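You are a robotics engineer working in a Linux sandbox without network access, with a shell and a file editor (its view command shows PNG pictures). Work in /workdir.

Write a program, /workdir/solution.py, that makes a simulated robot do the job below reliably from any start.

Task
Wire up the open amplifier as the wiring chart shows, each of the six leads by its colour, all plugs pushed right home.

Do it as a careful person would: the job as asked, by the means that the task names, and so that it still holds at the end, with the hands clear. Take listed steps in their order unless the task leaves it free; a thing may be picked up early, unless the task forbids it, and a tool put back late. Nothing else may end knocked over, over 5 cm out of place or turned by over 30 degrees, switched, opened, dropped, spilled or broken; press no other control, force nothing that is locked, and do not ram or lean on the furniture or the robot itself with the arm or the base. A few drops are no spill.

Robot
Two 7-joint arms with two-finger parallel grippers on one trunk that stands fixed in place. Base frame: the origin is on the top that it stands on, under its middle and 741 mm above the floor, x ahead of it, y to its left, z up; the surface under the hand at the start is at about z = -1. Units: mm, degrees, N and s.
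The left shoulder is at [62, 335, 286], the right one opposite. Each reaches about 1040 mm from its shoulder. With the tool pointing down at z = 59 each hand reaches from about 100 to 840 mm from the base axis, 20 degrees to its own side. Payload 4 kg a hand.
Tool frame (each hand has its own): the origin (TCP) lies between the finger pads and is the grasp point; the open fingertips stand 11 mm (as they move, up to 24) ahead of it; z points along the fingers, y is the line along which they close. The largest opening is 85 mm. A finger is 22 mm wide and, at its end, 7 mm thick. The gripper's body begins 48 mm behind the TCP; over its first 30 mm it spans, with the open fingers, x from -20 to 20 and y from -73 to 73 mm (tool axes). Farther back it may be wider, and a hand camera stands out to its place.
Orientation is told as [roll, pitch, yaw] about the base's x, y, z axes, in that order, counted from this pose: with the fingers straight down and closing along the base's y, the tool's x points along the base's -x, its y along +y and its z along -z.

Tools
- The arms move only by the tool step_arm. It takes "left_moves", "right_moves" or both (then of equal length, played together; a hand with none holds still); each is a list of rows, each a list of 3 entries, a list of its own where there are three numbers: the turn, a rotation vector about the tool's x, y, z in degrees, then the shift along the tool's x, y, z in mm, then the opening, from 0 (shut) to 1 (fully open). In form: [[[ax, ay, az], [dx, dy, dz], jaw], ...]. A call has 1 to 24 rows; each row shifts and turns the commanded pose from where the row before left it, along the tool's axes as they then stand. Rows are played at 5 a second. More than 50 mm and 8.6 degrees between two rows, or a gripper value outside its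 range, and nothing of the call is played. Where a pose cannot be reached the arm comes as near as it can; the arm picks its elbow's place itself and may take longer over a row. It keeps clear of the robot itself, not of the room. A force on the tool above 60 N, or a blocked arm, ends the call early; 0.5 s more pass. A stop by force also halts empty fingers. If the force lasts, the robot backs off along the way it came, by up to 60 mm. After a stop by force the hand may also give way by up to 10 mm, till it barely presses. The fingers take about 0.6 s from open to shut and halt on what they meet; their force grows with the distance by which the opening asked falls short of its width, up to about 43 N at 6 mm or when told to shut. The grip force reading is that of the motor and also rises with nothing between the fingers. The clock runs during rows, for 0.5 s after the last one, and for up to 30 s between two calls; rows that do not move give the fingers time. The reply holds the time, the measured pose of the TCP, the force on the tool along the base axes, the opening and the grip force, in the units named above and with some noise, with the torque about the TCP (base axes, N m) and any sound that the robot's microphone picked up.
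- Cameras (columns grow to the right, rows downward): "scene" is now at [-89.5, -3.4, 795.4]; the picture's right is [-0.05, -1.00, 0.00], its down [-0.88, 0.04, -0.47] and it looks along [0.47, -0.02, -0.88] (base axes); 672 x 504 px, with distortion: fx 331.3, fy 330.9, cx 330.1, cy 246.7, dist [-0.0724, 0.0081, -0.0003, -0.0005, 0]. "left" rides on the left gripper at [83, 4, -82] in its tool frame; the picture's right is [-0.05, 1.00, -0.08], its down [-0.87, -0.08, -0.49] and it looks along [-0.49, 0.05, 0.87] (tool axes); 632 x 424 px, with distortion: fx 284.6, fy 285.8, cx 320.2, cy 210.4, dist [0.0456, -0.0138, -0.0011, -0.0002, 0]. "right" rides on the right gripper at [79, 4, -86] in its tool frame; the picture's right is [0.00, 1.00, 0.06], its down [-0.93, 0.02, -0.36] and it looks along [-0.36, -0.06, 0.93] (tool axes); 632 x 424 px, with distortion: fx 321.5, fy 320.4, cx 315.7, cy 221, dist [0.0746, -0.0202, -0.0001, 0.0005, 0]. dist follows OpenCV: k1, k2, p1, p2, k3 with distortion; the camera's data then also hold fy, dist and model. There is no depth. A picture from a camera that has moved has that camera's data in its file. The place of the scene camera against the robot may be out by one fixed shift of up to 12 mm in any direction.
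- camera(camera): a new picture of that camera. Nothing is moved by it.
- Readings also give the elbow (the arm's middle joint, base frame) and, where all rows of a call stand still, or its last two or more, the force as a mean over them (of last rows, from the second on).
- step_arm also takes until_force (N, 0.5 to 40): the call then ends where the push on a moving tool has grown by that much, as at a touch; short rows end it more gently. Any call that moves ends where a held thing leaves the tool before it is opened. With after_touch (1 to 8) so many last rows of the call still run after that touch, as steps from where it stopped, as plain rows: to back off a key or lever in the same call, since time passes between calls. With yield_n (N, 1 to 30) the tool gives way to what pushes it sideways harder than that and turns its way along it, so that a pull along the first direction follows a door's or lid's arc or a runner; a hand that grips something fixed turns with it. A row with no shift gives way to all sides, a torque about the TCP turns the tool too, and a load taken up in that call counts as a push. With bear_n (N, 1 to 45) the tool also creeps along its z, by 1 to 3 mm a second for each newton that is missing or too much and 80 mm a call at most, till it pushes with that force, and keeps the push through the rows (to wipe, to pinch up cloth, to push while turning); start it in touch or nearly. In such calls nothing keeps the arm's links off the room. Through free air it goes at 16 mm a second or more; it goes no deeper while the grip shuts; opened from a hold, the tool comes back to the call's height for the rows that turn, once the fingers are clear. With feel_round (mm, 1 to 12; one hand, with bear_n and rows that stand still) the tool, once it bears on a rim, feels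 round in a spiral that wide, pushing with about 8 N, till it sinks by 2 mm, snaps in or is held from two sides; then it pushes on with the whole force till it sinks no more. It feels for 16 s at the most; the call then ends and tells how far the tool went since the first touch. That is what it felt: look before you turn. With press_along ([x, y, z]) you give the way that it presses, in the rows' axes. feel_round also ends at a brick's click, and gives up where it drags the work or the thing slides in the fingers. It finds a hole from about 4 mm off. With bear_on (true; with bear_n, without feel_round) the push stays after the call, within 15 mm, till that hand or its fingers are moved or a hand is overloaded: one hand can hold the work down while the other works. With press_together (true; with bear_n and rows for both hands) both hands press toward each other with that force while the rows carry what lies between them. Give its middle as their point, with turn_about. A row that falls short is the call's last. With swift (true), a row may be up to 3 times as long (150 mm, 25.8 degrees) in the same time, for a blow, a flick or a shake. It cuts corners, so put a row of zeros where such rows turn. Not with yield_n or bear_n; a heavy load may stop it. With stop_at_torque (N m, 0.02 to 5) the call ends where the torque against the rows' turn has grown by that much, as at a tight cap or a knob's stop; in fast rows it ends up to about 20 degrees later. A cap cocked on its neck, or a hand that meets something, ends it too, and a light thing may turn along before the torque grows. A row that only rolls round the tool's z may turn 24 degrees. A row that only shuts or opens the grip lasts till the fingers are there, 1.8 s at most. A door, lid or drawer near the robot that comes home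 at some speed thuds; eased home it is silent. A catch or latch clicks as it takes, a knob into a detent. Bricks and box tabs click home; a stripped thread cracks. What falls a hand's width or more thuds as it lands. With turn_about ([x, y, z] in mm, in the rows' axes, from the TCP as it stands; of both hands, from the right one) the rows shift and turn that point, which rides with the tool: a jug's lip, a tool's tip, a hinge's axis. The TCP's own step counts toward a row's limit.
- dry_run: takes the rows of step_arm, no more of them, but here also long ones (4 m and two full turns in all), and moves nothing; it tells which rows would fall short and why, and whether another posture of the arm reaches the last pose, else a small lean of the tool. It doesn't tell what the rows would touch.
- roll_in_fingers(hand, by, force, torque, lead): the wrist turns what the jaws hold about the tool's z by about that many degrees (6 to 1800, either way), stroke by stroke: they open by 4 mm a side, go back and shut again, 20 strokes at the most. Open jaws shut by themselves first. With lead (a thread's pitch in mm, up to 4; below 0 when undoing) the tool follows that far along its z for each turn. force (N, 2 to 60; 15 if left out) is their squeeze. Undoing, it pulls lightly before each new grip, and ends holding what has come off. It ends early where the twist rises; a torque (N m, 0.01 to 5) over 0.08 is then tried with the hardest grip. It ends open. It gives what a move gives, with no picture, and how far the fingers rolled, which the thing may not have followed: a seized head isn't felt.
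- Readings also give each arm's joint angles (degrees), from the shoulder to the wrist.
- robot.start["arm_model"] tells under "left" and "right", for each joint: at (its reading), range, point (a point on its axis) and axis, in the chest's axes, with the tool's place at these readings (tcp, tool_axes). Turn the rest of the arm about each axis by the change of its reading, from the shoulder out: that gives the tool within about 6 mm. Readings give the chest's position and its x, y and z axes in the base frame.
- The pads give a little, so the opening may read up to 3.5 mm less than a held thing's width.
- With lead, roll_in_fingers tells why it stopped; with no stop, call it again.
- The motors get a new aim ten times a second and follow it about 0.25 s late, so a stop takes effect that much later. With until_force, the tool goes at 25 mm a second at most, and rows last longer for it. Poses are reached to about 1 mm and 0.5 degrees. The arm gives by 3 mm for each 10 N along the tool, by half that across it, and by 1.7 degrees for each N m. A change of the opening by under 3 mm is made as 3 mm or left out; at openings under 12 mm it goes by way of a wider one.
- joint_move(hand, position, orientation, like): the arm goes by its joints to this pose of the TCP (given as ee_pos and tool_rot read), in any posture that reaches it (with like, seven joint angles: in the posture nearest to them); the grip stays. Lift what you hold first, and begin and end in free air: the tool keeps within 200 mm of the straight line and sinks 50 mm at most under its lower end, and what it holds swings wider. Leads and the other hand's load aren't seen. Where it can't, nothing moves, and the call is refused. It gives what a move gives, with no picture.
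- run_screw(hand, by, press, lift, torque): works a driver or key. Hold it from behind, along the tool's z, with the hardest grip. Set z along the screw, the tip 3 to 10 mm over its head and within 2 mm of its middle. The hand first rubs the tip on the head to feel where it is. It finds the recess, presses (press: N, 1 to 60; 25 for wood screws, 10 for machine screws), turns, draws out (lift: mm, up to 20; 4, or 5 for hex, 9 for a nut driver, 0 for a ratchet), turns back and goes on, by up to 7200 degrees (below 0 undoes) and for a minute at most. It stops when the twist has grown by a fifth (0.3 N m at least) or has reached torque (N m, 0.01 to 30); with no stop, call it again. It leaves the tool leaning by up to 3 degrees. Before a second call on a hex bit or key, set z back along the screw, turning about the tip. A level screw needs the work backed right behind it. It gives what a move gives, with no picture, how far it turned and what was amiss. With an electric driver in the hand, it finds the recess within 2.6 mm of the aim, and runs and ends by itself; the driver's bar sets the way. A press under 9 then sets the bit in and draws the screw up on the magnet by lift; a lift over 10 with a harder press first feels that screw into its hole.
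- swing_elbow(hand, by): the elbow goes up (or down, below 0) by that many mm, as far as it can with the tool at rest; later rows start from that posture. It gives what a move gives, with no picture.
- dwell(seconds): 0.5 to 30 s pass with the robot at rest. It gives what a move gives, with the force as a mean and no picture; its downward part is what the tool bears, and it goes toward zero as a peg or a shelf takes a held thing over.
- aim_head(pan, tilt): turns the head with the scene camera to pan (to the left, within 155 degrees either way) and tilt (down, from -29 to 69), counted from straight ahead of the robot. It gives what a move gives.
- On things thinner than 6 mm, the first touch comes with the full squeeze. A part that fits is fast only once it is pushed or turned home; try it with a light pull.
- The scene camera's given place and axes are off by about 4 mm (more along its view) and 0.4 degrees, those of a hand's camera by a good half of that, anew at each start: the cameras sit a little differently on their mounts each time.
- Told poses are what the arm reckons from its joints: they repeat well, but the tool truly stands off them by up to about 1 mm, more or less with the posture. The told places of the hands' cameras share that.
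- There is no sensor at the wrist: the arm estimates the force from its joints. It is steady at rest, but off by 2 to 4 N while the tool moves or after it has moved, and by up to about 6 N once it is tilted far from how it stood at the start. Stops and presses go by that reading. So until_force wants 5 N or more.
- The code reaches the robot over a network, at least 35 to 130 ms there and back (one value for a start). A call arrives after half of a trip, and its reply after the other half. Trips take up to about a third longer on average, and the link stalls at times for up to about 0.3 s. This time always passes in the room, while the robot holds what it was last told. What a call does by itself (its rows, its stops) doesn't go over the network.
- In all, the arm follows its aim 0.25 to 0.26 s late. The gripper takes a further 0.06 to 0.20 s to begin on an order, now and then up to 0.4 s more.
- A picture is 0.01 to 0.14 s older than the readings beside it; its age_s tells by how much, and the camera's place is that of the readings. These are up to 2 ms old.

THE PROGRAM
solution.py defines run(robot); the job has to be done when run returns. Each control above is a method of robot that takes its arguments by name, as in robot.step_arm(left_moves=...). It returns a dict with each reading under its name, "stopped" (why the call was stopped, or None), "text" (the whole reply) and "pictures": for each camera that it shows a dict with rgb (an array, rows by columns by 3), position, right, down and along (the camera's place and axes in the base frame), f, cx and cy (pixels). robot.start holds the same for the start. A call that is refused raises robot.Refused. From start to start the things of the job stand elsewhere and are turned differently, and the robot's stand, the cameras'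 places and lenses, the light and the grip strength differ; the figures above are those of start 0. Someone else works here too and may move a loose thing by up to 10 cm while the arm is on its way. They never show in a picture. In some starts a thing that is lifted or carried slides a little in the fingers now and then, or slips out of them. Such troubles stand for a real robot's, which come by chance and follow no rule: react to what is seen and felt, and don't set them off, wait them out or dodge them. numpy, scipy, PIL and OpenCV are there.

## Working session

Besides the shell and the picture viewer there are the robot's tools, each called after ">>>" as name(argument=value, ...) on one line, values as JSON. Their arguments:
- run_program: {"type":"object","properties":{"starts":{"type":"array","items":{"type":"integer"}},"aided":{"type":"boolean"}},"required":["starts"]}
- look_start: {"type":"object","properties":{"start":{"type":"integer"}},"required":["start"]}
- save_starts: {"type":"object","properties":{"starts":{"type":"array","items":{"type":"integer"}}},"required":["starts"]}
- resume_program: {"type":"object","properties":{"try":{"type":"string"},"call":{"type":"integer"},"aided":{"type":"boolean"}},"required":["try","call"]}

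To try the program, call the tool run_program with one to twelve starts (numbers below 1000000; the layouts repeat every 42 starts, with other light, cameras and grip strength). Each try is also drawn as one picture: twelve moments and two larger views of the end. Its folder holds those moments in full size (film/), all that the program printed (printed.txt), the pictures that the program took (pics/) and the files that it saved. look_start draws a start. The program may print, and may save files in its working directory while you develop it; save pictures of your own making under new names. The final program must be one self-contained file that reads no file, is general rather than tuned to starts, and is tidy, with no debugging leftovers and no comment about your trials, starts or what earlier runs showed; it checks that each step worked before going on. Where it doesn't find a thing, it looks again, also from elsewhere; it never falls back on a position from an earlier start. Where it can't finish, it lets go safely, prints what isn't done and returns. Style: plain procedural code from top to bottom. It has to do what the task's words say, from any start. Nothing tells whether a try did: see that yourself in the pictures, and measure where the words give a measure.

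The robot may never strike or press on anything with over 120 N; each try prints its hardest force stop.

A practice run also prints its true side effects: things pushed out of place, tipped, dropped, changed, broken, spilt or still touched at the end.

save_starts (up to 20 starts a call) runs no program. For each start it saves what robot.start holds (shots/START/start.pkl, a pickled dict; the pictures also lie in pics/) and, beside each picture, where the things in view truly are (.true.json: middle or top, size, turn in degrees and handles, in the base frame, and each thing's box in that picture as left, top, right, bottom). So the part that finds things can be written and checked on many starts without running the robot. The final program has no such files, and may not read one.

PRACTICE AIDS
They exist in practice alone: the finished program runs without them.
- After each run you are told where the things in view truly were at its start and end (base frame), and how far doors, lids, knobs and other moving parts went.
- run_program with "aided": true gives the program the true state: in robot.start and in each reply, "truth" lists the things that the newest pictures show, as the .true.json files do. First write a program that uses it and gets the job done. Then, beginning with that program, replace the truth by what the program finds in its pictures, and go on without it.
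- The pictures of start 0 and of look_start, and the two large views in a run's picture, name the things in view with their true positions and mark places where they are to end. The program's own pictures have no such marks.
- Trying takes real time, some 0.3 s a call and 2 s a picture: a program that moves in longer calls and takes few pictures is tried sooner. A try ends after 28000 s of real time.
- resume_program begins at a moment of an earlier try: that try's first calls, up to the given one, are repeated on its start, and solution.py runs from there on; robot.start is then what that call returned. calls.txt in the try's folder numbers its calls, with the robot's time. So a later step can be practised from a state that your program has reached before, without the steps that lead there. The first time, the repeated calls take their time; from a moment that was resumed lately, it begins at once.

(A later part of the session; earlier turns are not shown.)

```bash
cd /workdir && ls && ls dev && wc -l src/*.py && cp -r src src_v3 && cat src/00_head.py src/10_arm.py
```

```text
__pycache__
dev
pics
runs
shots
solution.py
src
src_v1
src_v2
start0
base.py
cam.py
crop.py
dbg.py
e1.py
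e2.py
e3.py
e4.py
e5.py
fails.py
feas.py
flow.sh
g1.py
kin.py
lib.py
m.png
m0.png
m1.png
mk.sh
mont.py
off.py
pics.py
res.py
snaps.py
t1.py
t10.py
t11.py
t12.py
t13.py
t14.py
t15.py
t16.py
t2.py
t3.py
t3b.py
t4.py
t5.py
t6.py
t7.py
t8.py
t9.py
x1.py
x2.py
x3.py
x4.py
xa.py
  119 src/00_head.py
  235 src/10_arm.py
  174 src/20_move.py
  416 src/30_see.py
  250 src/40_plan.py
  470 src/50_job.py
 1664 total
"""Wire up the open amplifier as its wiring chart shows.

The hand cameras survey the amplifier, read the chart and find the leads.  A plug that lies on the bench is taken with
the hand leaning toward its cord, so that a quarter turn stands it upright over its socket; where that grip is out of
reach, the plug is first laid down in a better place.  A plug counts as home once its snap is heard and it bears firmly.
Lengths are in mm, joint angles and leans in degrees, other angles in radians.
"""
from types import SimpleNamespace

import cv2
import numpy as np
from scipy import ndimage
from scipy.optimize import least_squares, linear_sum_assignment
from scipy.spatial.transform import Rotation

HANDS = ("right", "left")
UP = np.array([0.0, 0.0, 1.0])
TOOL_DOWN = np.diag([-1.0, 1.0, -1.0])
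FULL_GAP = 85.0
FINGERTIP = 23.5
PAD_HALF_WIDTH = 11.0
GRIP_DEPTH = 5.6

# The amplifier at its nominal size, from its middle: (toward its back, toward its left); heights are above the bench.
SOCKET_NAMES = ("PLAYER OUT", "TONE IN", "TONE OUT", "POWER IN", "POWER DC", "POWER A", "POWER B",
                "MAINS AC", "SUPPLY AC", "SUPPLY DC", "SPEAKERS A", "SPEAKERS B")
SOCKETS = np.array([(-60, 120), (-60, 56), (-60, 10), (-72, -46), (-28, -46), (-60, -88), (-60, -130),
                    (28, 85), (28, 25), (28, -25), (28, -83), (28, -127)], float)
JACK_SOCKETS = (0, 1, 2, 3)
SOCKET_HEIGHT = 44.0
CASE_HALF = np.array([105.0, 160.0])
BOARDS = (((-95, -5, 90, 150), (50, 70, 135)), ((-95, -5, -15, 80), (35, 110, 60)),
          ((-95, -5, -150, -25), (140, 35, 35)), ((5, 95, 60, 150), (80, 80, 85)),
          ((5, 95, -50, 50), (130, 95, 35)), ((5, 95, -150, -60), (40, 42, 50)))
CASE_PARTS = (((-105, 105, -160, 160), 36), ((-117, -105, -140, -50), 27), ((37, 93, 84, 142), 65),
              ((63, 79, 31, 47), 51), ((63, 79, -47, -31), 51))
# The chart draws the amplifier to scale; this is its sheet in the same measure.
CHART_SHEET = (-110, 135, -175, 175)

# A plug at its nominal size.  Its place is the middle of the face that the pin stands on, its axis points along the pin.
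PLUG_RADIUS = 6.4
PLUG_BODY = 25.0
PLUG_SLEEVE = 7.5
CORD_RADIUS = 1.5
CORD_LENGTH = 212.0
HANG_LENGTH = 240.0
LOOP_HEIGHT = 160.0

# All that the program knows of the robot and the bench.
W = SimpleNamespace()


# ---------------------------------------------------------------- geometry

def unit(v):
    v = np.asarray(v, float)
    return v / np.maximum(np.linalg.norm(v, axis=-1, keepdims=True), 1e-9)


def norm(v):
    return np.linalg.norm(v, axis=-1)


def turn(axis, angle):
    """Rotation matrices about one axis by an array of angles."""
    k = np.cross(np.eye(3), axis)
    angle = np.asarray(angle, float)[..., None, None]
    return np.eye(3) + np.sin(angle) * k + (1 - np.cos(angle)) * (k @ k)


def rotvec(R):
    return Rotation.from_matrix(R).as_rotvec()


def heading(angle):
    return np.stack([np.cos(angle), np.sin(angle), np.zeros(np.shape(angle))], -1)


def at_height(xy, z):
    xy = np.asarray(xy, float)[..., :2]
    return np.concatenate([xy, np.broadcast_to(z, xy.shape[:-1])[..., None]], -1)


def grid(*axes):
    return np.stack(np.meshgrid(*axes, indexing="ij"), -1).astype(float)


def in_box(xy, box, margin=0.0):
    return ((xy[..., 0] > box[0] - margin) & (xy[..., 0] < box[1] + margin)
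            & (xy[..., 1] > box[2] - margin) & (xy[..., 1] < box[3] + margin))


def segment_distance(points, a, b):
    a, b = np.asarray(a, float), np.asarray(b, float)
    t = np.clip((points - a) @ (b - a) / max((b - a) @ (b - a), 1e-9), 0, 1)
    return norm(points - a - t[..., None] * (b - a))


def disc(radius):
    size = 2 * int(round(radius)) + 1
    return cv2.getStructuringElement(cv2.MORPH_ELLIPSE, (size, size))


def from_amp(xy, height):
    """Base-frame points of nominal places on the amplifier."""
    return W.scale * at_height(xy, height) @ turn(UP, W.amp_yaw).T + at_height(W.amp_middle, W.bench)


def to_amp(points):
    return (np.asarray(points)[..., :2] - W.amp_middle) @ turn(UP, W.amp_yaw)[:2, :2] / W.scale


def socket_top(socket):
    return from_amp(SOCKETS[socket], SOCKET_HEIGHT)


def off_case(points):
    """How far points lie outside the amplifier's outline."""
    return W.scale * norm(np.maximum(np.abs(to_amp(points)) - CASE_HALF, 0))


# ---------------------------------------------------------------- the arms' kinematics

def arm_model(start, hand):
    told = start["arm_model"][hand]
    arm = SimpleNamespace(at=np.array(told["at"]), axes=unit(told["axis"]), tool=np.array(told["tool_axes"]).T,
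                          points=np.vstack([told["point"], told["tcp"]]) + start["chest position"])
    arm.low, arm.high = np.array(told["range"]).T + [[7, 7, 7, 16, 7, 6, 7], [-7, -7, -7, -4, -7, -6, -7]]
    arm.signs = np.array([np.sign(arm.axes[i] @ (arm.points[i + 1] - arm.points[i])) for i in (0, 2, 4, 6)])
    upright, _, arm.upright_tool = forward(arm, np.zeros(7))
    arm.shoulder = np.array([upright[0, 0], upright[0, 1], upright[1, 2]])
    arm.lengths = np.diff(upright[1::2, 2])
    return arm


def forward(arm, q):
    """Points on the seven joints and the TCP, the joints' axes and the tool's axes, for an array of postures."""
    q = np.asarray(q, float)
    R = np.broadcast_to(np.eye(3), q.shape[:-1] + (3, 3))
    points, axes = [np.broadcast_to(arm.points[0], q.shape[:-1] + (3,))], []
    for i in range(7):
        axes.append(R @ arm.axes[i])
        R = R @ turn(arm.axes[i], np.radians(q[..., i] - arm.at[i]))
        points.append(points[-1] + R @ (arm.points[i + 1] - arm.points[i]))
    return np.stack(points, -2), np.stack(axes, -2), R @ arm.tool


def inverse(arm, p, R, swing):
    """Postures for an array of poses, with the elbow swung by that angle from its highest place."""
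    upper, fore, hand = arm.lengths
    wrist = p - hand * R[..., 2] - arm.shoulder
    reach = np.clip(norm(wrist), 120, upper + fore - 0.1)[..., None]
    out = unit(wrist)
    high = unit(UP - out * out[..., 2:])
    side = high * np.cos(swing) + np.cross(out, high) * np.sin(swing)
    along = (upper ** 2 + reach ** 2 - fore ** 2) / (2 * reach)
    elbow = along * out + np.sqrt(upper ** 2 - along ** 2) * side
    frame, q = np.eye(3), []
    for link in (elbow / upper, (reach * out - elbow) / fore, R[..., 2]):
        local = np.einsum("...ji,...j->...i", frame, link)
        q += [np.arctan2(local[..., 1], local[..., 0]), np.arccos(np.clip(local[..., 2], -1, 1))]
        frame = frame @ turn(UP, q[-2]) @ turn([0.0, 1.0, 0.0], q[-1])
    rest = np.swapaxes(frame, -1, -2) @ R @ arm.upright_tool.T
    q = np.degrees(np.stack(q + [np.arctan2(rest[..., 1, 0], rest[..., 0, 0])], -1))
    q[..., ::2] *= arm.signs
    return q


def other(hand):
    return HANDS[1 - HANDS.index(hand)]


def joints(hand):
    return np.array(W.reading[hand + "_joint angles"])


def measured_pose(hand):
    R = Rotation.from_euler("xyz", W.reading[hand + "_tool_rot"], degrees=True).as_matrix() @ TOOL_DOWN
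    return np.array(W.reading[hand + "_ee_pos"]), R


def rest_posture(hand):
    """Folded up beside the work."""
    return np.array([-12, -8, 0, 76, 0, 106, 120] if hand == "right" else [-35, -8, 0, 76, 0, 106, -120], float)


# ---------------------------------------------------------------- clearances

CELL = 2.0
MAP_CORNER = np.array([-300.0, -800.0])
MAP_XY = grid(np.arange(560), np.arange(950)) * CELL + MAP_CORNER
MAST = (((0, 0, 0), (0, 0, 50), 50), ((-80, 0, 100), (45, 0, 100), 36), ((0, 0, 100), (-140, 0, 800), 30),
        ((-130, 0, 800), (-110, 0, 820), 80))
ROBOT_PARTS = (((-135, 79, -27, 27), 115), ((-150, 15, -27, 27), 800), ((-10, 118, 262, 398), 25),
               ((-10, 118, -398, -262), 25))


def cells(points):
    index = np.rint((np.asarray(points)[..., :2] - MAP_CORNER) / CELL).astype(int)
    return np.clip(index[..., 0], 0, MAP_XY.shape[0] - 1), np.clip(index[..., 1], 0, MAP_XY.shape[1] - 1)


def update_heights():
    """Maps of how high things stand above the bench: as they are, and widened for the hand and for the arm."""
    height = np.where(W.clutter, 40, 0).astype(np.float32)
    for foot, top in (((0, 0), 115), (W.arm["left"].shoulder[:2], 340), (W.arm["right"].shoulder[:2], 340)):
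        height[norm(MAP_XY - foot) < 55] = top
    for box, top in ROBOT_PARTS:
        height = np.maximum(height, top * in_box(MAP_XY, box), dtype=np.float32)
    local = to_amp(MAP_XY)
    near = in_box(local, CASE_PARTS[0][0], 60)
    local, tops, loops = local[near], height[near], np.zeros(near.sum())
    for box, top in CASE_PARTS:
        tops[in_box(local, box)] = top * W.scale
    for socket, place in enumerate(SOCKETS):
        tops[np.abs(local - place).max(-1) < 9.5] = SOCKET_HEIGHT * W.scale
        if socket in W.seated:
            tops[norm(local - place) < 7] = (SOCKET_HEIGHT + PLUG_BODY) * W.scale
            tops[norm(local - place) < 4] = (SOCKET_HEIGHT + PLUG_BODY + PLUG_SLEEVE + 2) * W.scale
            loops[norm(local - place) < 40] = LOOP_HEIGHT
    height[near] = tops
    behind, beside = np.moveaxis((MAP_XY - W.chart.foot) @ turn(UP, W.chart.yaw)[:2, :2], -1, 0)
    half_width = CHART_SHEET[3] * W.chart.scale + 4
    stands = (behind > -4) & ((np.abs(beside) < half_width) | (beside < -half_width - 200))
    height[stands] = np.minimum(10 + (behind[stands] + 4) / np.tan(W.chart.lean), 275)
    height[behind > 190] = 2000
    W.heights = [cv2.dilate(height, disc(reach / CELL)) for reach in (2, 8, 46)]
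    W.loops = np.zeros_like(height)
    W.loops[near] = loops


def box_points(x, y, z, spacing):
    """Points on the faces of a box that is given by its three ranges."""
    axes = [np.linspace(a, b, max(2, int(np.ceil(abs(b - a) / spacing)) + 1)) for a, b in (x, y, z)]
    inner = np.zeros([len(a) for a in axes], bool)
    inner[1:-1, 1:-1, 1:-1] = True
    return grid(*axes)[~inner]


def hand_points(hand, gap):
    """Points on the two fingertips and on the rest of the hand, in the tool's frame."""
    half = gap / 2
    tip = np.vstack([box_points((-11, 11), (half, half + 7), (18, FINGERTIP), 6),
                     box_points((-11, 11), (half, half + 12), (-11, 14), 8)])
    links = np.vstack([box_points((-16, 16), (half + 3, half + 24), (-34, -16), 16),
                       box_points((-19, 19), (7, 54 + half / 2), (-78, -50), 16)])
    x, y, z = W.camera_mount[hand]
    ring = grid(np.radians(np.arange(0, 360, 24)), (-98, -116, -134, -152, -175, -200)).reshape(-1, 2)
    body = [links, links * [1, -1, 1], 39 * heading(ring[:, 0]) + ring[:, 1:] * UP,
            box_points((-56, -40), (-16, 16), (-120, -77), 16), box_points((56, 72), (-46, 46), (-165, -128), 16),
            box_points((x - 10, x + 14), (y - 20, y + 20), (z - 22, z + 5), 14)]
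    return np.vstack([tip, tip * [1, -1, 1]]), np.vstack(body)


def hand_clearance(hand, p, R, gap):
    """For an array of poses: the free height under the fingertips (the bare bench aside), under the rest of the hand,
    and over the loops of the leads that are plugged in."""
    tips, body = (p[:, None] + points @ np.swapaxes(R, 1, 2) - W.bench * UP for points in hand_points(hand, gap))
    under = W.heights[0][cells(tips)]
    whole = np.concatenate([tips[:, ::8], body], 1)
    return ((tips[..., 2] - np.where(under > 0, under, -100)).min(1), (body[..., 2] - W.heights[1][cells(body)]).min(1),
            (whole[..., 2] - W.loops[cells(whole)]).min(1))


def arm_balls(points):
    """Middles and radii of balls along the arm, from the upper arm to the fingers."""
    links = ((1, 3, 0.5, 50), (1, 3, 0.75, 50), (1, 3, 1.0, 55), (3, 5, 0.25, 48), (3, 5, 0.5, 45), (3, 5, 0.75, 45),
             (5, 7, 0.0, 52), (5, 7, 0.2, 44), (5, 7, 0.38, 42), (5, 7, 0.55, 58), (5, 7, 0.78, 56), (5, 7, 1.0, 24))
    balls = np.stack([points[..., a, :] * (1 - t) + points[..., b, :] * t for a, b, t, _ in links], -2)
    return balls, np.array([link[3] for link in links])


def robot_gaps(hand, points, other_posture):
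    """How far each ball of the arm is from the mast, from the other arm and from the arm's own base."""
    balls, radii = arm_balls(points)
    far = forward(W.arm[other(hand)], other_posture)[0]
    rods = MAST + ((far[0] * [1, 1, 0], far[1], 70), (far[1], far[3], 70), (far[3], far[5], 50), (far[5], far[7], 75))
    gaps = np.min([segment_distance(balls, a, b) - radius for a, b, radius in rods], 0)
    shoulder = W.arm[hand].shoulder
    gaps[..., 5:] = np.minimum(gaps[..., 5:], segment_distance(balls[..., 5:, :], shoulder * [1, 1, 0], shoulder) - 55)
    return gaps - radii


def arm_clearance(hand, q, other_posture):
    """The least distance of the arm from the robot and from the room, for an array of postures."""
    points = forward(W.arm[hand], q)[0]
    balls, radii = arm_balls(points)
    above = (balls[..., 2] - W.bench - W.heights[2][cells(balls)] - 0.6 * radii)[..., :9]
    beside = balls[..., 1] - min(W.arm["right"].shoulder[1] - 110, W.amp_middle[1] - 650)
    return np.min([gaps.min(-1) for gaps in (robot_gaps(hand, points, other_posture), above, beside)], 0)


def postures(hand, p, R):
    """The best posture for each pose and its cost, which is infinite where there is no clear one."""
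    arm = W.arm[hand]
    best, least = np.zeros((len(p), 7)), np.full(len(p), np.inf)
    for swing in (0.0, 0.35, -0.35, 0.7, -0.7):
        todo = np.flatnonzero(least > 2 * abs(swing) + 0.3)
        q = inverse(arm, p[todo], R[todo], swing)
        room = np.minimum(q - arm.low, arm.high - q).min(-1)
        todo, q, room = todo[room > 0], q[room > 0], room[room > 0]
        clear = arm_clearance(hand, q, rest_posture(other(hand)))
        cost = (2 * abs(swing) + 2 * np.maximum(1 - room / 12, 0) + 2 * np.maximum(1 - clear / 40, 0)
                + 2 * np.maximum(1 - q[:, 5] / 20, 0) + np.where(clear > 8, 0, np.inf))
        better = cost < least[todo]
        best[todo[better]], least[todo[better]] = q[better], cost[better]
    return best, least


def stand_off(p, R):
    """Where the hand comes from, and goes back to, when it works at a pose."""
    return p - 40 * R[..., 2] + 30 * UP


def rate_poses(hand, p, R, gap):
    """Postures and costs of poses at the work: the arm reaches them from their stand-offs, and the hand is clear."""
    q, cost = postures(hand, p, R)
    for ok in np.array_split(np.flatnonzero(np.isfinite(cost)), 1 + len(p) // 2000):
        tips, body, loops = hand_clearance(hand, p[ok], R[ok], gap)
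        cost[ok] += np.where((tips > 0) & (body > 3), 2 * np.maximum(1 - body / 18, 0) - np.minimum(loops, 0) / 35, np.inf)
        ok = ok[np.isfinite(cost[ok])]
        back = stand_off(p[ok], R[ok])
        back_q, back_cost = postures(hand, back, R[ok])
        clear = (np.abs(back_q - q[ok]).max(-1) < 100) & (np.minimum(*hand_clearance(hand, back, R[ok], gap)[:2]) > 0)
        cost[ok] += np.where(clear, 0.3 * back_cost, np.inf)
    return q, cost


def grip_pose(point, axis, side, lean, flip=1.0):
    """Tool poses that pinch a rod at a point with the corners of the pads.

    The hand stands on the given side of the rod and leans back from square by the given angle, away from where the
    axis points.  With flip = 1 its camera is on the side that the axis points to.
    """
    lean = np.radians(np.asarray(lean, float))[..., None]
    z = np.sin(lean) * axis - np.cos(lean) * side
    across = np.cos(lean) * axis + np.sin(lean) * side
    x = np.asarray(flip)[..., None] * across
    slant = np.maximum(np.abs(lean), 1e-3)
    chord_middle = (np.minimum(GRIP_DEPTH / np.tan(slant), 2 * PAD_HALF_WIDTH) - GRIP_DEPTH * np.tan(slant)) / 2
    way = np.where(lean < 0, -1, 1)
    corner = point - way * chord_middle * axis - GRIP_DEPTH * side
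    return corner + way * PAD_HALF_WIDTH * across - FINGERTIP * z, np.stack([x, np.cross(z, x), z], -1)


def tip_height(p, R):
    return p[..., 2] + FINGERTIP * R[..., 2, 2] - PAD_HALF_WIDTH * np.abs(R[..., 2, 0]) - W.bench


def pick_pose(point, axis, lean, flip=1.0):
    """Tool poses that pinch a lead from above, as deeply as the bench allows."""
    side = unit(UP - axis * axis[..., 2:])
    p, R = grip_pose(point, axis, side, lean, flip)
    return p + np.maximum(0.8 - tip_height(p, R), 0)[..., None] * side / side[..., 2:], R
```

```bash
cd /workdir && cat src/20_move.py
```

```text
# ---------------------------------------------------------------- moving

def order(control, **arguments):
    """One call to the robot.  Keeps its readings and sounds, and tells whether it ran through."""
    W.reading = control(**arguments)
    W.sounds += " " + str(W.reading.get("heard", ""))
    return not W.reading["stopped"] and "out of reach" not in W.reading["text"]


def heard(sound):
    """Whether this sound has come since it was last asked for."""
    came, W.sounds = sound in W.sounds, W.sounds.replace(sound, "")
    return came


def rows_along(hand, poses, stride, most_turn=8.3):
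    rows = []
    p, R = measured_pose(hand)
    for next_p, next_R in poses:
        spin = rotvec(R.T @ next_R)
        count = max(1, int(np.ceil(max(norm(next_p - p) / stride, np.degrees(norm(spin)) / most_turn))))
        for i in range(count):
            axes = R @ Rotation.from_rotvec(spin * i / count).as_matrix()
            rows.append([np.degrees(spin / count).tolist(), ((next_p - p) @ axes / count).tolist(),
                         W.gap[hand] / FULL_GAP])
        p, R = next_p, next_R
    return rows


def in_reach(hand, poses):
    try:
        return "fall short" not in W.robot.dry_run(**{hand + "_moves": rows_along(hand, poses, 1000, 180)})["text"]
    except W.robot.Refused:
        return False


def follow(hand, poses, stride=40.0, **stops):
    rows = rows_along(hand, poses, stride)
    return all(order(W.robot.step_arm, **{hand + "_moves": rows[i:i + 24]}, **stops) for i in range(0, len(rows), 24))


def shift(hand, by, stride=20.0, **stops):
    p, R = measured_pose(hand)
    return follow(hand, [(p + by, R)], stride, **stops)


def come_down(hand, p, R, rises):
    """Comes down over a pose in short steps, each of which takes out the error that the last one left."""
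    return all(follow(hand, [(p + rise * UP, R)], 15.0) for rise in rises)


def set_gap(hand, gap):
    W.gap[hand] = gap
    order(W.robot.step_arm, **{hand + "_moves": [[[0, 0, 0], [0, 0, 0], gap / FULL_GAP]]})
    return W.reading[hand + "_finger_gap"]


def free_room(hand, q):
    """For an array of postures: the clearance of the arm, the free height under the hand and that over the loops."""
    points, _, R = forward(W.arm[hand], q)
    tips, body, loops = hand_clearance(hand, points[:, -1], R, max(W.gap[hand], 13))
    return np.stack([arm_clearance(hand, q, joints(other(hand))),
                     np.min([tips, body, tip_height(points[:, -1], R)], 0), loops], 1)


def joint_path(hand, goal):
    """A clear run of postures from the present one to the goal, found by growing a random tree from each; or None."""
    arm, ends = W.arm[hand], np.array([joints(hand), goal])
    room_at_ends = free_room(hand, ends) - 3

    def clear_part(a, b):
        path = np.linspace(a, b, 2 + int(np.abs(b - a).max() / 4))
        away = np.maximum(np.abs(path[:, None] - ends).max(-1, keepdims=True) - 15, 0)
        clear = (free_room(hand, path) > np.minimum((6, 30, 5), (room_at_ends + 0.5 * away).min(1))).all(1)
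        return path[np.argmin(np.r_[clear[1:], False])]

    def grow(tree, target):
        branch = min(tree, key=lambda branch: norm((branch[-1] - target) * (3, 3, 2, 2, 1, 1, 0.5)))
        tree.append(branch + [clear_part(branch[-1], target)])
        return tree[-1][-1]

    trees = [[ends[0]]], [[ends[1]]]
    for attempt in range(500):
        target = ends[0] + W.random.random() * (goal - ends[0]) + W.random.normal(size=7) * min(2 * attempt, 45)
        tip = grow(trees[attempt % 2], np.clip(target, arm.low, arm.high) if attempt else goal)
        if np.allclose(grow(trees[1 - attempt % 2], tip), tip):
            ahead, path = trees[0][-1][1:] + trees[1][-1][-2::-1], [ends[0]]
            while ahead:
                far = max(i for i, q in enumerate(ahead) if not i or np.allclose(clear_part(path[-1], q), q))
                path, ahead = path + [ahead[far]], ahead[far + 1:]
            return path
    return None


def swing_to(hand, start, q, goal=None):
    """Moves by the joints, in legs that are so short that the tool stays near a straight line."""
    points, _, R = forward(W.arm[hand], np.linspace(start, q, 12))
    track = points[:, -1]
    if segment_distance(track, track[0], track[-1]).max() > 130 or track[:, 2].min() < track[[0, -1], 2].min() - 30:
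        return swing_to(hand, start, (start + q) / 2) and swing_to(hand, (start + q) / 2, q, goal)
    poses = list(zip(track, R))[1:-1] + [goal or (track[-1], R[-1])]
    angles = Rotation.from_matrix(poses[-1][1] @ TOOL_DOWN).as_euler("xyz", degrees=True)
    try:
        return order(W.robot.joint_move, hand=hand, position=poses[-1][0].tolist(), orientation=angles.tolist(),
                     like=q.tolist())
    except W.robot.Refused:
        return in_reach(hand, poses) and follow(hand, poses)


def travel(hand, q, goal=None):
    """Brings an empty hand to a posture, or to a pose in about that posture."""
    path = joint_path(hand, q)
    return path is not None and all(swing_to(hand, a, b, goal if b is path[-1] else None)
                                    for a, b in zip(path, path[1:]))


def go_to(hand, p, R):
    """Brings an empty hand to a pose, with the other arm out of the way."""
    q, cost = postures(hand, p[None], R[None])
    return bool(np.isfinite(cost[0])) and rest(other(hand)) and travel(hand, q[0], (p, R))


def rest(hand):
    return np.abs(joints(hand) - rest_posture(hand)).max() < 12 or travel(hand, rest_posture(hand))


def carry_path(hand, held, stations, goal_q, bulge):
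    """Postures and poses that take a held point through stations, each a place and a share of the turn to goal_q.

    The place is kept to, the turn only as far as the joints allow.
    """
    arm, start = W.arm[hand], joints(hand)
    q, path, poses = start, [], []
    for (a, done), (b, due) in zip(stations, stations[1:]):
        count = int(np.ceil(max(norm(b - a) / 30, (due - done) * np.abs(goal_q - start).max() / 6, 1)))
        for t in np.linspace(0, 1, count + 1)[1:]:
            place, share = a + t * (b - a), done + t * (due - done)
            wanted = forward(arm, start + share * (goal_q - start) + np.sin(np.pi * share) * bulge)[2]
            for _ in range(3):
                points, axes, R = forward(arm, q)
                tip = points[-1] + R @ held
                slopes = np.hstack([np.cross(axes, tip - points[:-1]), 60 * axes]).T
                miss = np.r_[place - tip, 60 * rotvec(wanted @ R.T)]
                for _ in range(2):
                    next_q = q + np.degrees(slopes.T @ np.linalg.solve(slopes @ slopes.T + 40 * np.eye(6), miss))
                    slopes = slopes * ((next_q > arm.low - 2) & (next_q < arm.high + 2))
                q = np.clip(next_q, arm.low - 2, arm.high + 2)
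            path.append(q)
            poses.append((place - R @ held, R))
    return np.array(path), poses


def plan_carry(hand, held, stations, goal_q, goal_R):
    """Poses that bring a held point through stations and the tool to goal_R, or None where the arm can't do it."""
    for attempt in range(6):
        path, poses = carry_path(hand, held, stations, goal_q, W.random.normal(size=7) * min(10 * attempt, 22))
        room = free_room(hand, path)[:, :2]
        if norm(rotvec(poses[-1][1].T @ goal_R)) < 0.1 and (room > np.minimum(room[[0, -1]].min(0) - 3, 5)).all():
            poses[-1] = (stations[-1][0] - goal_R @ held, goal_R)
            if in_reach(hand, poses[::-(1 + len(poses) // 23)][::-1]):
                return poses
    return None


def withdraw(hand):
    """Takes an open hand back from the work, and up."""
    p, R = measured_pose(hand)
    back = stand_off(p, R)
    for rise in (90, 40, 0):
        poses = [(p - 25 * R[:, 2] + 4 * UP, R), (back, R), (back + rise * UP, R)]
        if not rise or in_reach(hand, poses):
            return follow(hand, poses, 16.0)
```

```bash
cd /workdir && cat src/40_plan.py
```

```text
# ---------------------------------------------------------------- choosing grips and places

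LEANS = np.array([35.0, 40.0, 45.0, 50.0, 55.0])
SIDES = np.radians(np.arange(0, 360, 10))
WAYS = np.radians(np.arange(0, 360, 12))
LANDING_DISTANCES = (180.0, 210.0, 240.0)
# The first plug of a lead comes in this high over the sockets: low enough to leave the other one trailing far out.
TOW_HEIGHT = 42.0
# Nearer to the robot than this, the mast and the arms' bases leave a hand little room.
ROOMY_FROM = 160.0
# How far behind its face a plug is held: to be plugged in, to be moved, and by its cord.
GRIP_BACK, BODY_BACK, CORD_BACK = 19.3, 12.5, 39.0


def opening(back=GRIP_BACK, play=4.5):
    return 2 * ((CORD_RADIUS if back == CORD_BACK else PLUG_RADIUS) * W.scale + play)


def on_bench(xy):
    return at_height(xy, resting_height(0.0))


def open_sockets(colour):
    return [socket for socket in W.wiring[colour] if socket not in W.seated]


def anchor_of(colour):
    """The socket that a half-done lead hangs on, or None."""
    return next((socket for socket in W.wiring[colour] if socket in W.seated), None)


def loose_plugs(colour):
    anchor = anchor_of(colour)
    plugs = [plug for plug in W.plugs if plug.colour == colour
             and (anchor is None or norm(plug.face - socket_top(anchor)) < CORD_LENGTH + 60)]
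    return sorted(plugs, key=lambda plug: -plug.score)[:len(open_sockets(colour))]


def crowding(hand, plug, p, R, gap):
    """The cost of the other plugs and cords that lie where the fingers come down."""
    tips = np.vstack([hand_points(hand, gap)[0], box_points((-11, 11), (-gap / 2, gap / 2), (14, FINGERTIP), 3)])
    tips = p[:, None] + tips @ np.swapaxes(R, 1, 2)
    low = tips[..., 2] < W.bench + 13
    ground = W.ground[cells(tips)]
    cost = 20 * (low & (ground > 0) & (ground != ground_code(plug.colour))).sum(1) / np.maximum(low.sum(1), 1)
    for near in (near for colour in TINTS for near in loose_plugs(colour) if near is not plug):
        ends = (near.face - np.array([[3], [PLUG_BODY - 1]]) * W.scale * near.axis)[:, :2]
        room = np.where(low, segment_distance(tips[..., :2], *ends), np.inf).min(1)
        cost += np.where(room > 4.5, np.maximum(8.5 - room, 0), np.inf)
    return cost


def rate_picks(hand, plug, back, leans, flips):
    """For ways to take hold of a plug: their postures, costs and the openings to come down with."""
    point = plug.face - back * W.scale * plug.axis
    p, R = pick_pose(point, plug.axis, leans, flips)
    q, cost = rate_poses(hand, p, R, opening(back))
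    wide, narrow = crowding(hand, plug, p, R, opening(back)), crowding(hand, plug, p, R, opening(back, 2.5)) + 1
    tried = sum(3.0 * (np.abs(leans - lean) < 8) + 2 for who, where, lean in W.tried_grips
                if who == hand and norm(where - point) < 6)
    return q, cost + np.minimum(wide, narrow) + tried, np.where(wide <= narrow, opening(back), opening(back, 2.5))


def seated_pose(top, side, lean):
    return grip_pose(top + GRIP_BACK * W.scale * UP, -UP, side, lean)


def rate_insertions(hand, socket):
    """Postures and costs, by lean and side, of holding a plug in a socket."""
    leans, sides = grid(LEANS, SIDES).reshape(-1, 2).T
    q, cost = rate_poses(hand, *seated_pose(socket_top(socket), heading(sides), leans), opening())
    cost += sum(2.0 * (heading(sides) @ side > 0.9) for who, where, side in W.tried_sides if (who, where) == (hand, socket))
    return q.reshape(len(LEANS), -1, 7), cost.reshape(len(LEANS), -1)


def likely_lies(xy, yaws, tethered):
    """Middles and axes of plugs on the bench.  A cord that climbs over the case's wall holds its plug aslant."""
    tilt = tethered * np.clip((105 - off_case(xy)) / 150, 0, 0.45)
    return at_height(xy, resting_height(tilt)), np.cos(tilt)[:, None] * heading(yaws) - np.sin(tilt)[:, None] * UP


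def rate_lies(middles, axes, onward):
    """The cost of taking a plug from each of some places on the bench, given what follows for each hand and lean."""
    points = middles - (GRIP_BACK - BODY_BACK) * W.scale * axes
    least = np.full(len(points), np.inf)
    for hand in HANDS:
        for k in np.argsort(onward[hand]):
            todo = np.flatnonzero(least > onward[hand][k] + 0.3)
            if len(todo):
                cost = rate_poses(hand, *pick_pose(points[todo], axes[todo], LEANS[k]), opening())[1]
                least[todo] = np.minimum(least[todo], cost + onward[hand][k])
    return least


def ground_cost(colour, points):
    """How badly patches of points (the last axis but one) are taken up by other things."""
    ground = W.ground[cells(points)]
    blocked = ((W.heights[1][cells(points)] > 0) | (ground == FOREIGN)) & (off_case(points) > 14)
    return (15 * blocked + 30 * ((ground > 0) & (ground != ground_code(colour))) + (ground == UNSEEN)).mean(-1)


def rate_landings(colour, first, second):
    """The best places, counted from the first socket, to set down the lead's other plug, and their costs.
    From there its cord draws it in."""
    top = socket_top(first)
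    ways, spans, twists = grid(WAYS, (140, 160, 180), (-0.3, 0.3)).reshape(-1, 3).T
    W.seated[first] = colour
    update_heights()
    middles, axes = likely_lies(top + W.scale * spans[:, None] * heading(ways + twists / 2), ways + twists, True)
    lies = rate_lies(middles, axes, {hand: rate_insertions(hand, second)[1].min(1) for hand in HANDS})
    del W.seated[first]
    update_heights()

    def strip(start, end, half_width):
        return plug_points(top, heading(WAYS), grid(np.arange(start, end, 3),
                                                    np.arange(-half_width, half_width + 1, 3)).reshape(-1, 2))

    cost = ((np.minimum(lies, 12) + np.maximum(75 - off_case(middles), 0) / 12).reshape(len(WAYS), -1).mean(1)
            + ground_cost(colour, strip(110, 220, 36)) + 8 * (W.loops[cells(strip(10, 130, 9))] > 0).mean(1)
            + 10 * (W.heights[0][cells(strip(10, 200, 6))] > 68 * W.scale).any(1)
            + sum(3.0 * (heading(WAYS) @ unit(way) > 0.9) for where, way in W.tried_landings if where == first))
    cost = np.concatenate([cost + ground_cost(colour, strip(170, far + 35, 45)) * (far - 135) / 140 + (240 - far) / 50
                           for far in LANDING_DISTANCES])
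    best = np.argsort(cost)[:24]
    return W.scale * np.vstack([far * heading(WAYS) for far in LANDING_DISTANCES])[best], cost[best]


def rate_tows(hand, p, R, landings):
    """The cost of the hand's way in from each landing to each pose at a socket."""
    cost = np.zeros((len(p), len(landings)))
    for share, rise in ((1.0, 240), (0.85, TOW_HEIGHT), (0.55, TOW_HEIGHT), (0.25, TOW_HEIGHT)):
        i, j = np.nonzero(np.isfinite(cost))
        on_way = p[i] + share * landings[j] + rise * UP
        tips, body, loops = hand_clearance(hand, on_way, R[i], opening(play=0))
        cost[i, j] += (0.3 * postures(hand, on_way, R[i])[1] - np.minimum(loops, 0) / 100
                       + np.where(np.minimum(tips, body) > 5, 0, np.inf))
    return cost


def deliveries(colour):
    """For each hand and lean, the ways to put a plug of this lead into a socket."""
    sockets, anchor = open_sockets(colour), anchor_of(colour)
    found = {hand: [[] for _ in LEANS] for hand in HANDS}
    for socket in sockets:
        landings, landing_cost = rate_landings(colour, socket, sum(sockets) - socket) if anchor is None else ([None], 0)
        for hand in HANDS:
            q, cost = rate_insertions(hand, socket)
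            k, j = np.nonzero(np.isfinite(cost))
            sides = heading(SIDES[j])
            p, R = seated_pose(socket_top(socket), sides, LEANS[k])
            if anchor is None:
                extra = landing_cost + rate_tows(hand, p, R, landings) + 2.5 * np.maximum(sides @ unit(landings).T + 0.3, 0)
            else:
                extra = 3 * np.maximum(sides @ unit(socket_top(anchor) - socket_top(socket)), 0)[:, None]
            for i in np.flatnonzero(np.isfinite(extra.min(1))):
                found[hand][k[i]].append(SimpleNamespace(cost=cost[k[i], j[i]] + extra[i].min(), socket=socket,
                                                         side=sides[i], lean=LEANS[k[i]], q=q[k[i], j[i]], R=R[i],
                                                         landing=landings[extra[i].argmin()]))
    return found


def ranked(options, q):
    """The cost of the best delivery from a posture, and those that come close to it, the cheapest first.
    A plug whose lead is already plugged in should be turned little."""
    costs = [option.cost + np.abs(option.q - q).max() / (80 if option.landing is None else 160) for option in options]
    return min(costs), [options[i] for i in np.argsort(costs) if costs[i] < min(costs) + 4]


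def cheapest(plans):
    return min(plans, key=lambda plan: plan.cost, default=None)


def best_pick(colour, options):
    """The cheapest grip with which a plug of this lead goes straight into a socket, or None."""
    picks = []
    for plug in loose_plugs(colour):
        for hand in HANDS:
            q, cost, gap = rate_picks(hand, plug, GRIP_BACK, LEANS, 1.0)
            for k in np.flatnonzero(np.isfinite(cost)):
                if options[hand][k]:
                    least, onward = ranked(options[hand][k], q[k])
                    picks.append(SimpleNamespace(cost=cost[k] + least + 12 * max(1.65 - plug.score, 0), hand=hand, plug=plug,
                                                 back=GRIP_BACK, lean=LEANS[k], flip=1.0, gap=gap[k], onward=onward))
    return cheapest(picks)


def best_pull(colour):
    """The cheapest grip with which the one seated plug of a lead is pulled out and delivered anew, or None."""
    socket, pulls = anchor_of(colour), []
    del W.seated[socket]
    update_heights()
    options = deliveries(colour)
    for hand in HANDS:
        q, cost = rate_insertions(hand, socket)
        for k, j in enumerate(cost.argmin(1)):
            if np.isfinite(cost[k, j]) and options[hand][k]:
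                least, onward = ranked(options[hand][k], q[k, j])
                pulls.append(SimpleNamespace(cost=cost[k, j] + least, hand=hand, socket=socket, side=heading(SIDES[j]),
                                             lean=LEANS[k], onward=onward))
    W.seated[socket] = colour
    update_heights()
    return cheapest(pulls)


def rate_new_lies(plug, options):
    """Places and axes near a plug to which it may be moved, with the cost of going on from there."""
    anchor = anchor_of(plug.colour)
    yaws = np.radians(np.arange(0, 360, 20))
    xy = grid(np.arange(-275, 276, 25), np.arange(-275, 276, 25)).reshape(-1, 2)
    xy = plug.face[:2] + xy[norm(xy) <= 275]
    lane = np.linspace(middle_of(plug)[:2], xy, 40, axis=1)
    xy = xy[(W.heights[0][cells(lane[:, 6:])] < 30).all(1) & (W.ground[cells(xy)] >= BARE) & (off_case(xy) > 35)]
    middles, axes = likely_lies(np.repeat(xy, len(yaws), 0), np.tile(yaws, len(xy)), anchor is not None)
    cost = norm(middles - plug.face) / 150 + np.maximum(ROOMY_FROM - middles[:, 0], 0) / 25
    cost += ground_cost(plug.colour, plug_points(middles, axes, grid(range(-44, 32, 4), range(-24, 25, 4)).reshape(-1, 2)))
    for near in (near for near in loose_plugs(plug.colour) if near is not plug):
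        cost += np.maximum(70 - norm(middles - middle_of(near)), 0) / 8
    if anchor is not None:
        span = (middles - 20 * axes - socket_top(anchor)) * [1, 1, 0]
        bend = 1 - (unit(span) * unit(axes * [1, 1, 0])).sum(1)
        cost += np.where(27 + np.hypot(norm(span), 80) + 25 * bend < CORD_LENGTH * W.scale, bend, np.inf)
    onward = {hand: np.array([min((option.cost for option in by_lean), default=np.inf) for by_lean in options[hand]])
              for hand in HANDS}
    ok = cost < 8
    lies = np.full(len(middles), np.inf)
    lies[ok] = rate_lies(middles[ok], axes[ok], onward)
    capped = np.minimum(lies, lies.min(initial=99) + 8).reshape(-1, len(yaws))
    return middles, axes, cost + 0.5 * lies + 0.25 * (np.roll(capped, 1, 1) + np.roll(capped, -1, 1)).ravel()


def best_move(colour, options):
    """The cheapest way to lay a plug of this lead where it can be taken for its socket, or None."""
    moves = []
    leans, flips = grid((-45, -25, 0, 25, 45), (1, -1)).reshape(-1, 2).T
    for plug in loose_plugs(colour):
        middles, axes, onward = rate_new_lies(plug, options)
        best = [i for i in np.argsort(onward)[:150] if np.isfinite(onward[i])]
        for hand, back in ((hand, back) for hand in HANDS for back in (BODY_BACK, CORD_BACK) if best):
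            q, cost, gap = rate_picks(hand, plug, back, leans, flips)
            for k in np.flatnonzero(np.isfinite(cost)):
                p, R = pick_pose(middles[best] - (back - BODY_BACK) * W.scale * axes[best], axes[best], leans[k], flips[k])
                end_q, total = rate_poses(hand, p, R, opening())
                total += cost[k] + onward[best] + np.abs(end_q - q[k]).max(1) / 90 + 3 * (back == CORD_BACK)
                targets = [(p[i], R[i], end_q[i]) for i in np.argsort(total)[:5] if np.isfinite(total[i])]
                if targets:
                    moves.append(SimpleNamespace(cost=total.min(), hand=hand, plug=plug, back=back, lean=leans[k],
                                                 flip=flips[k], gap=gap[k], onward=targets))
    return cheapest(moves)
```

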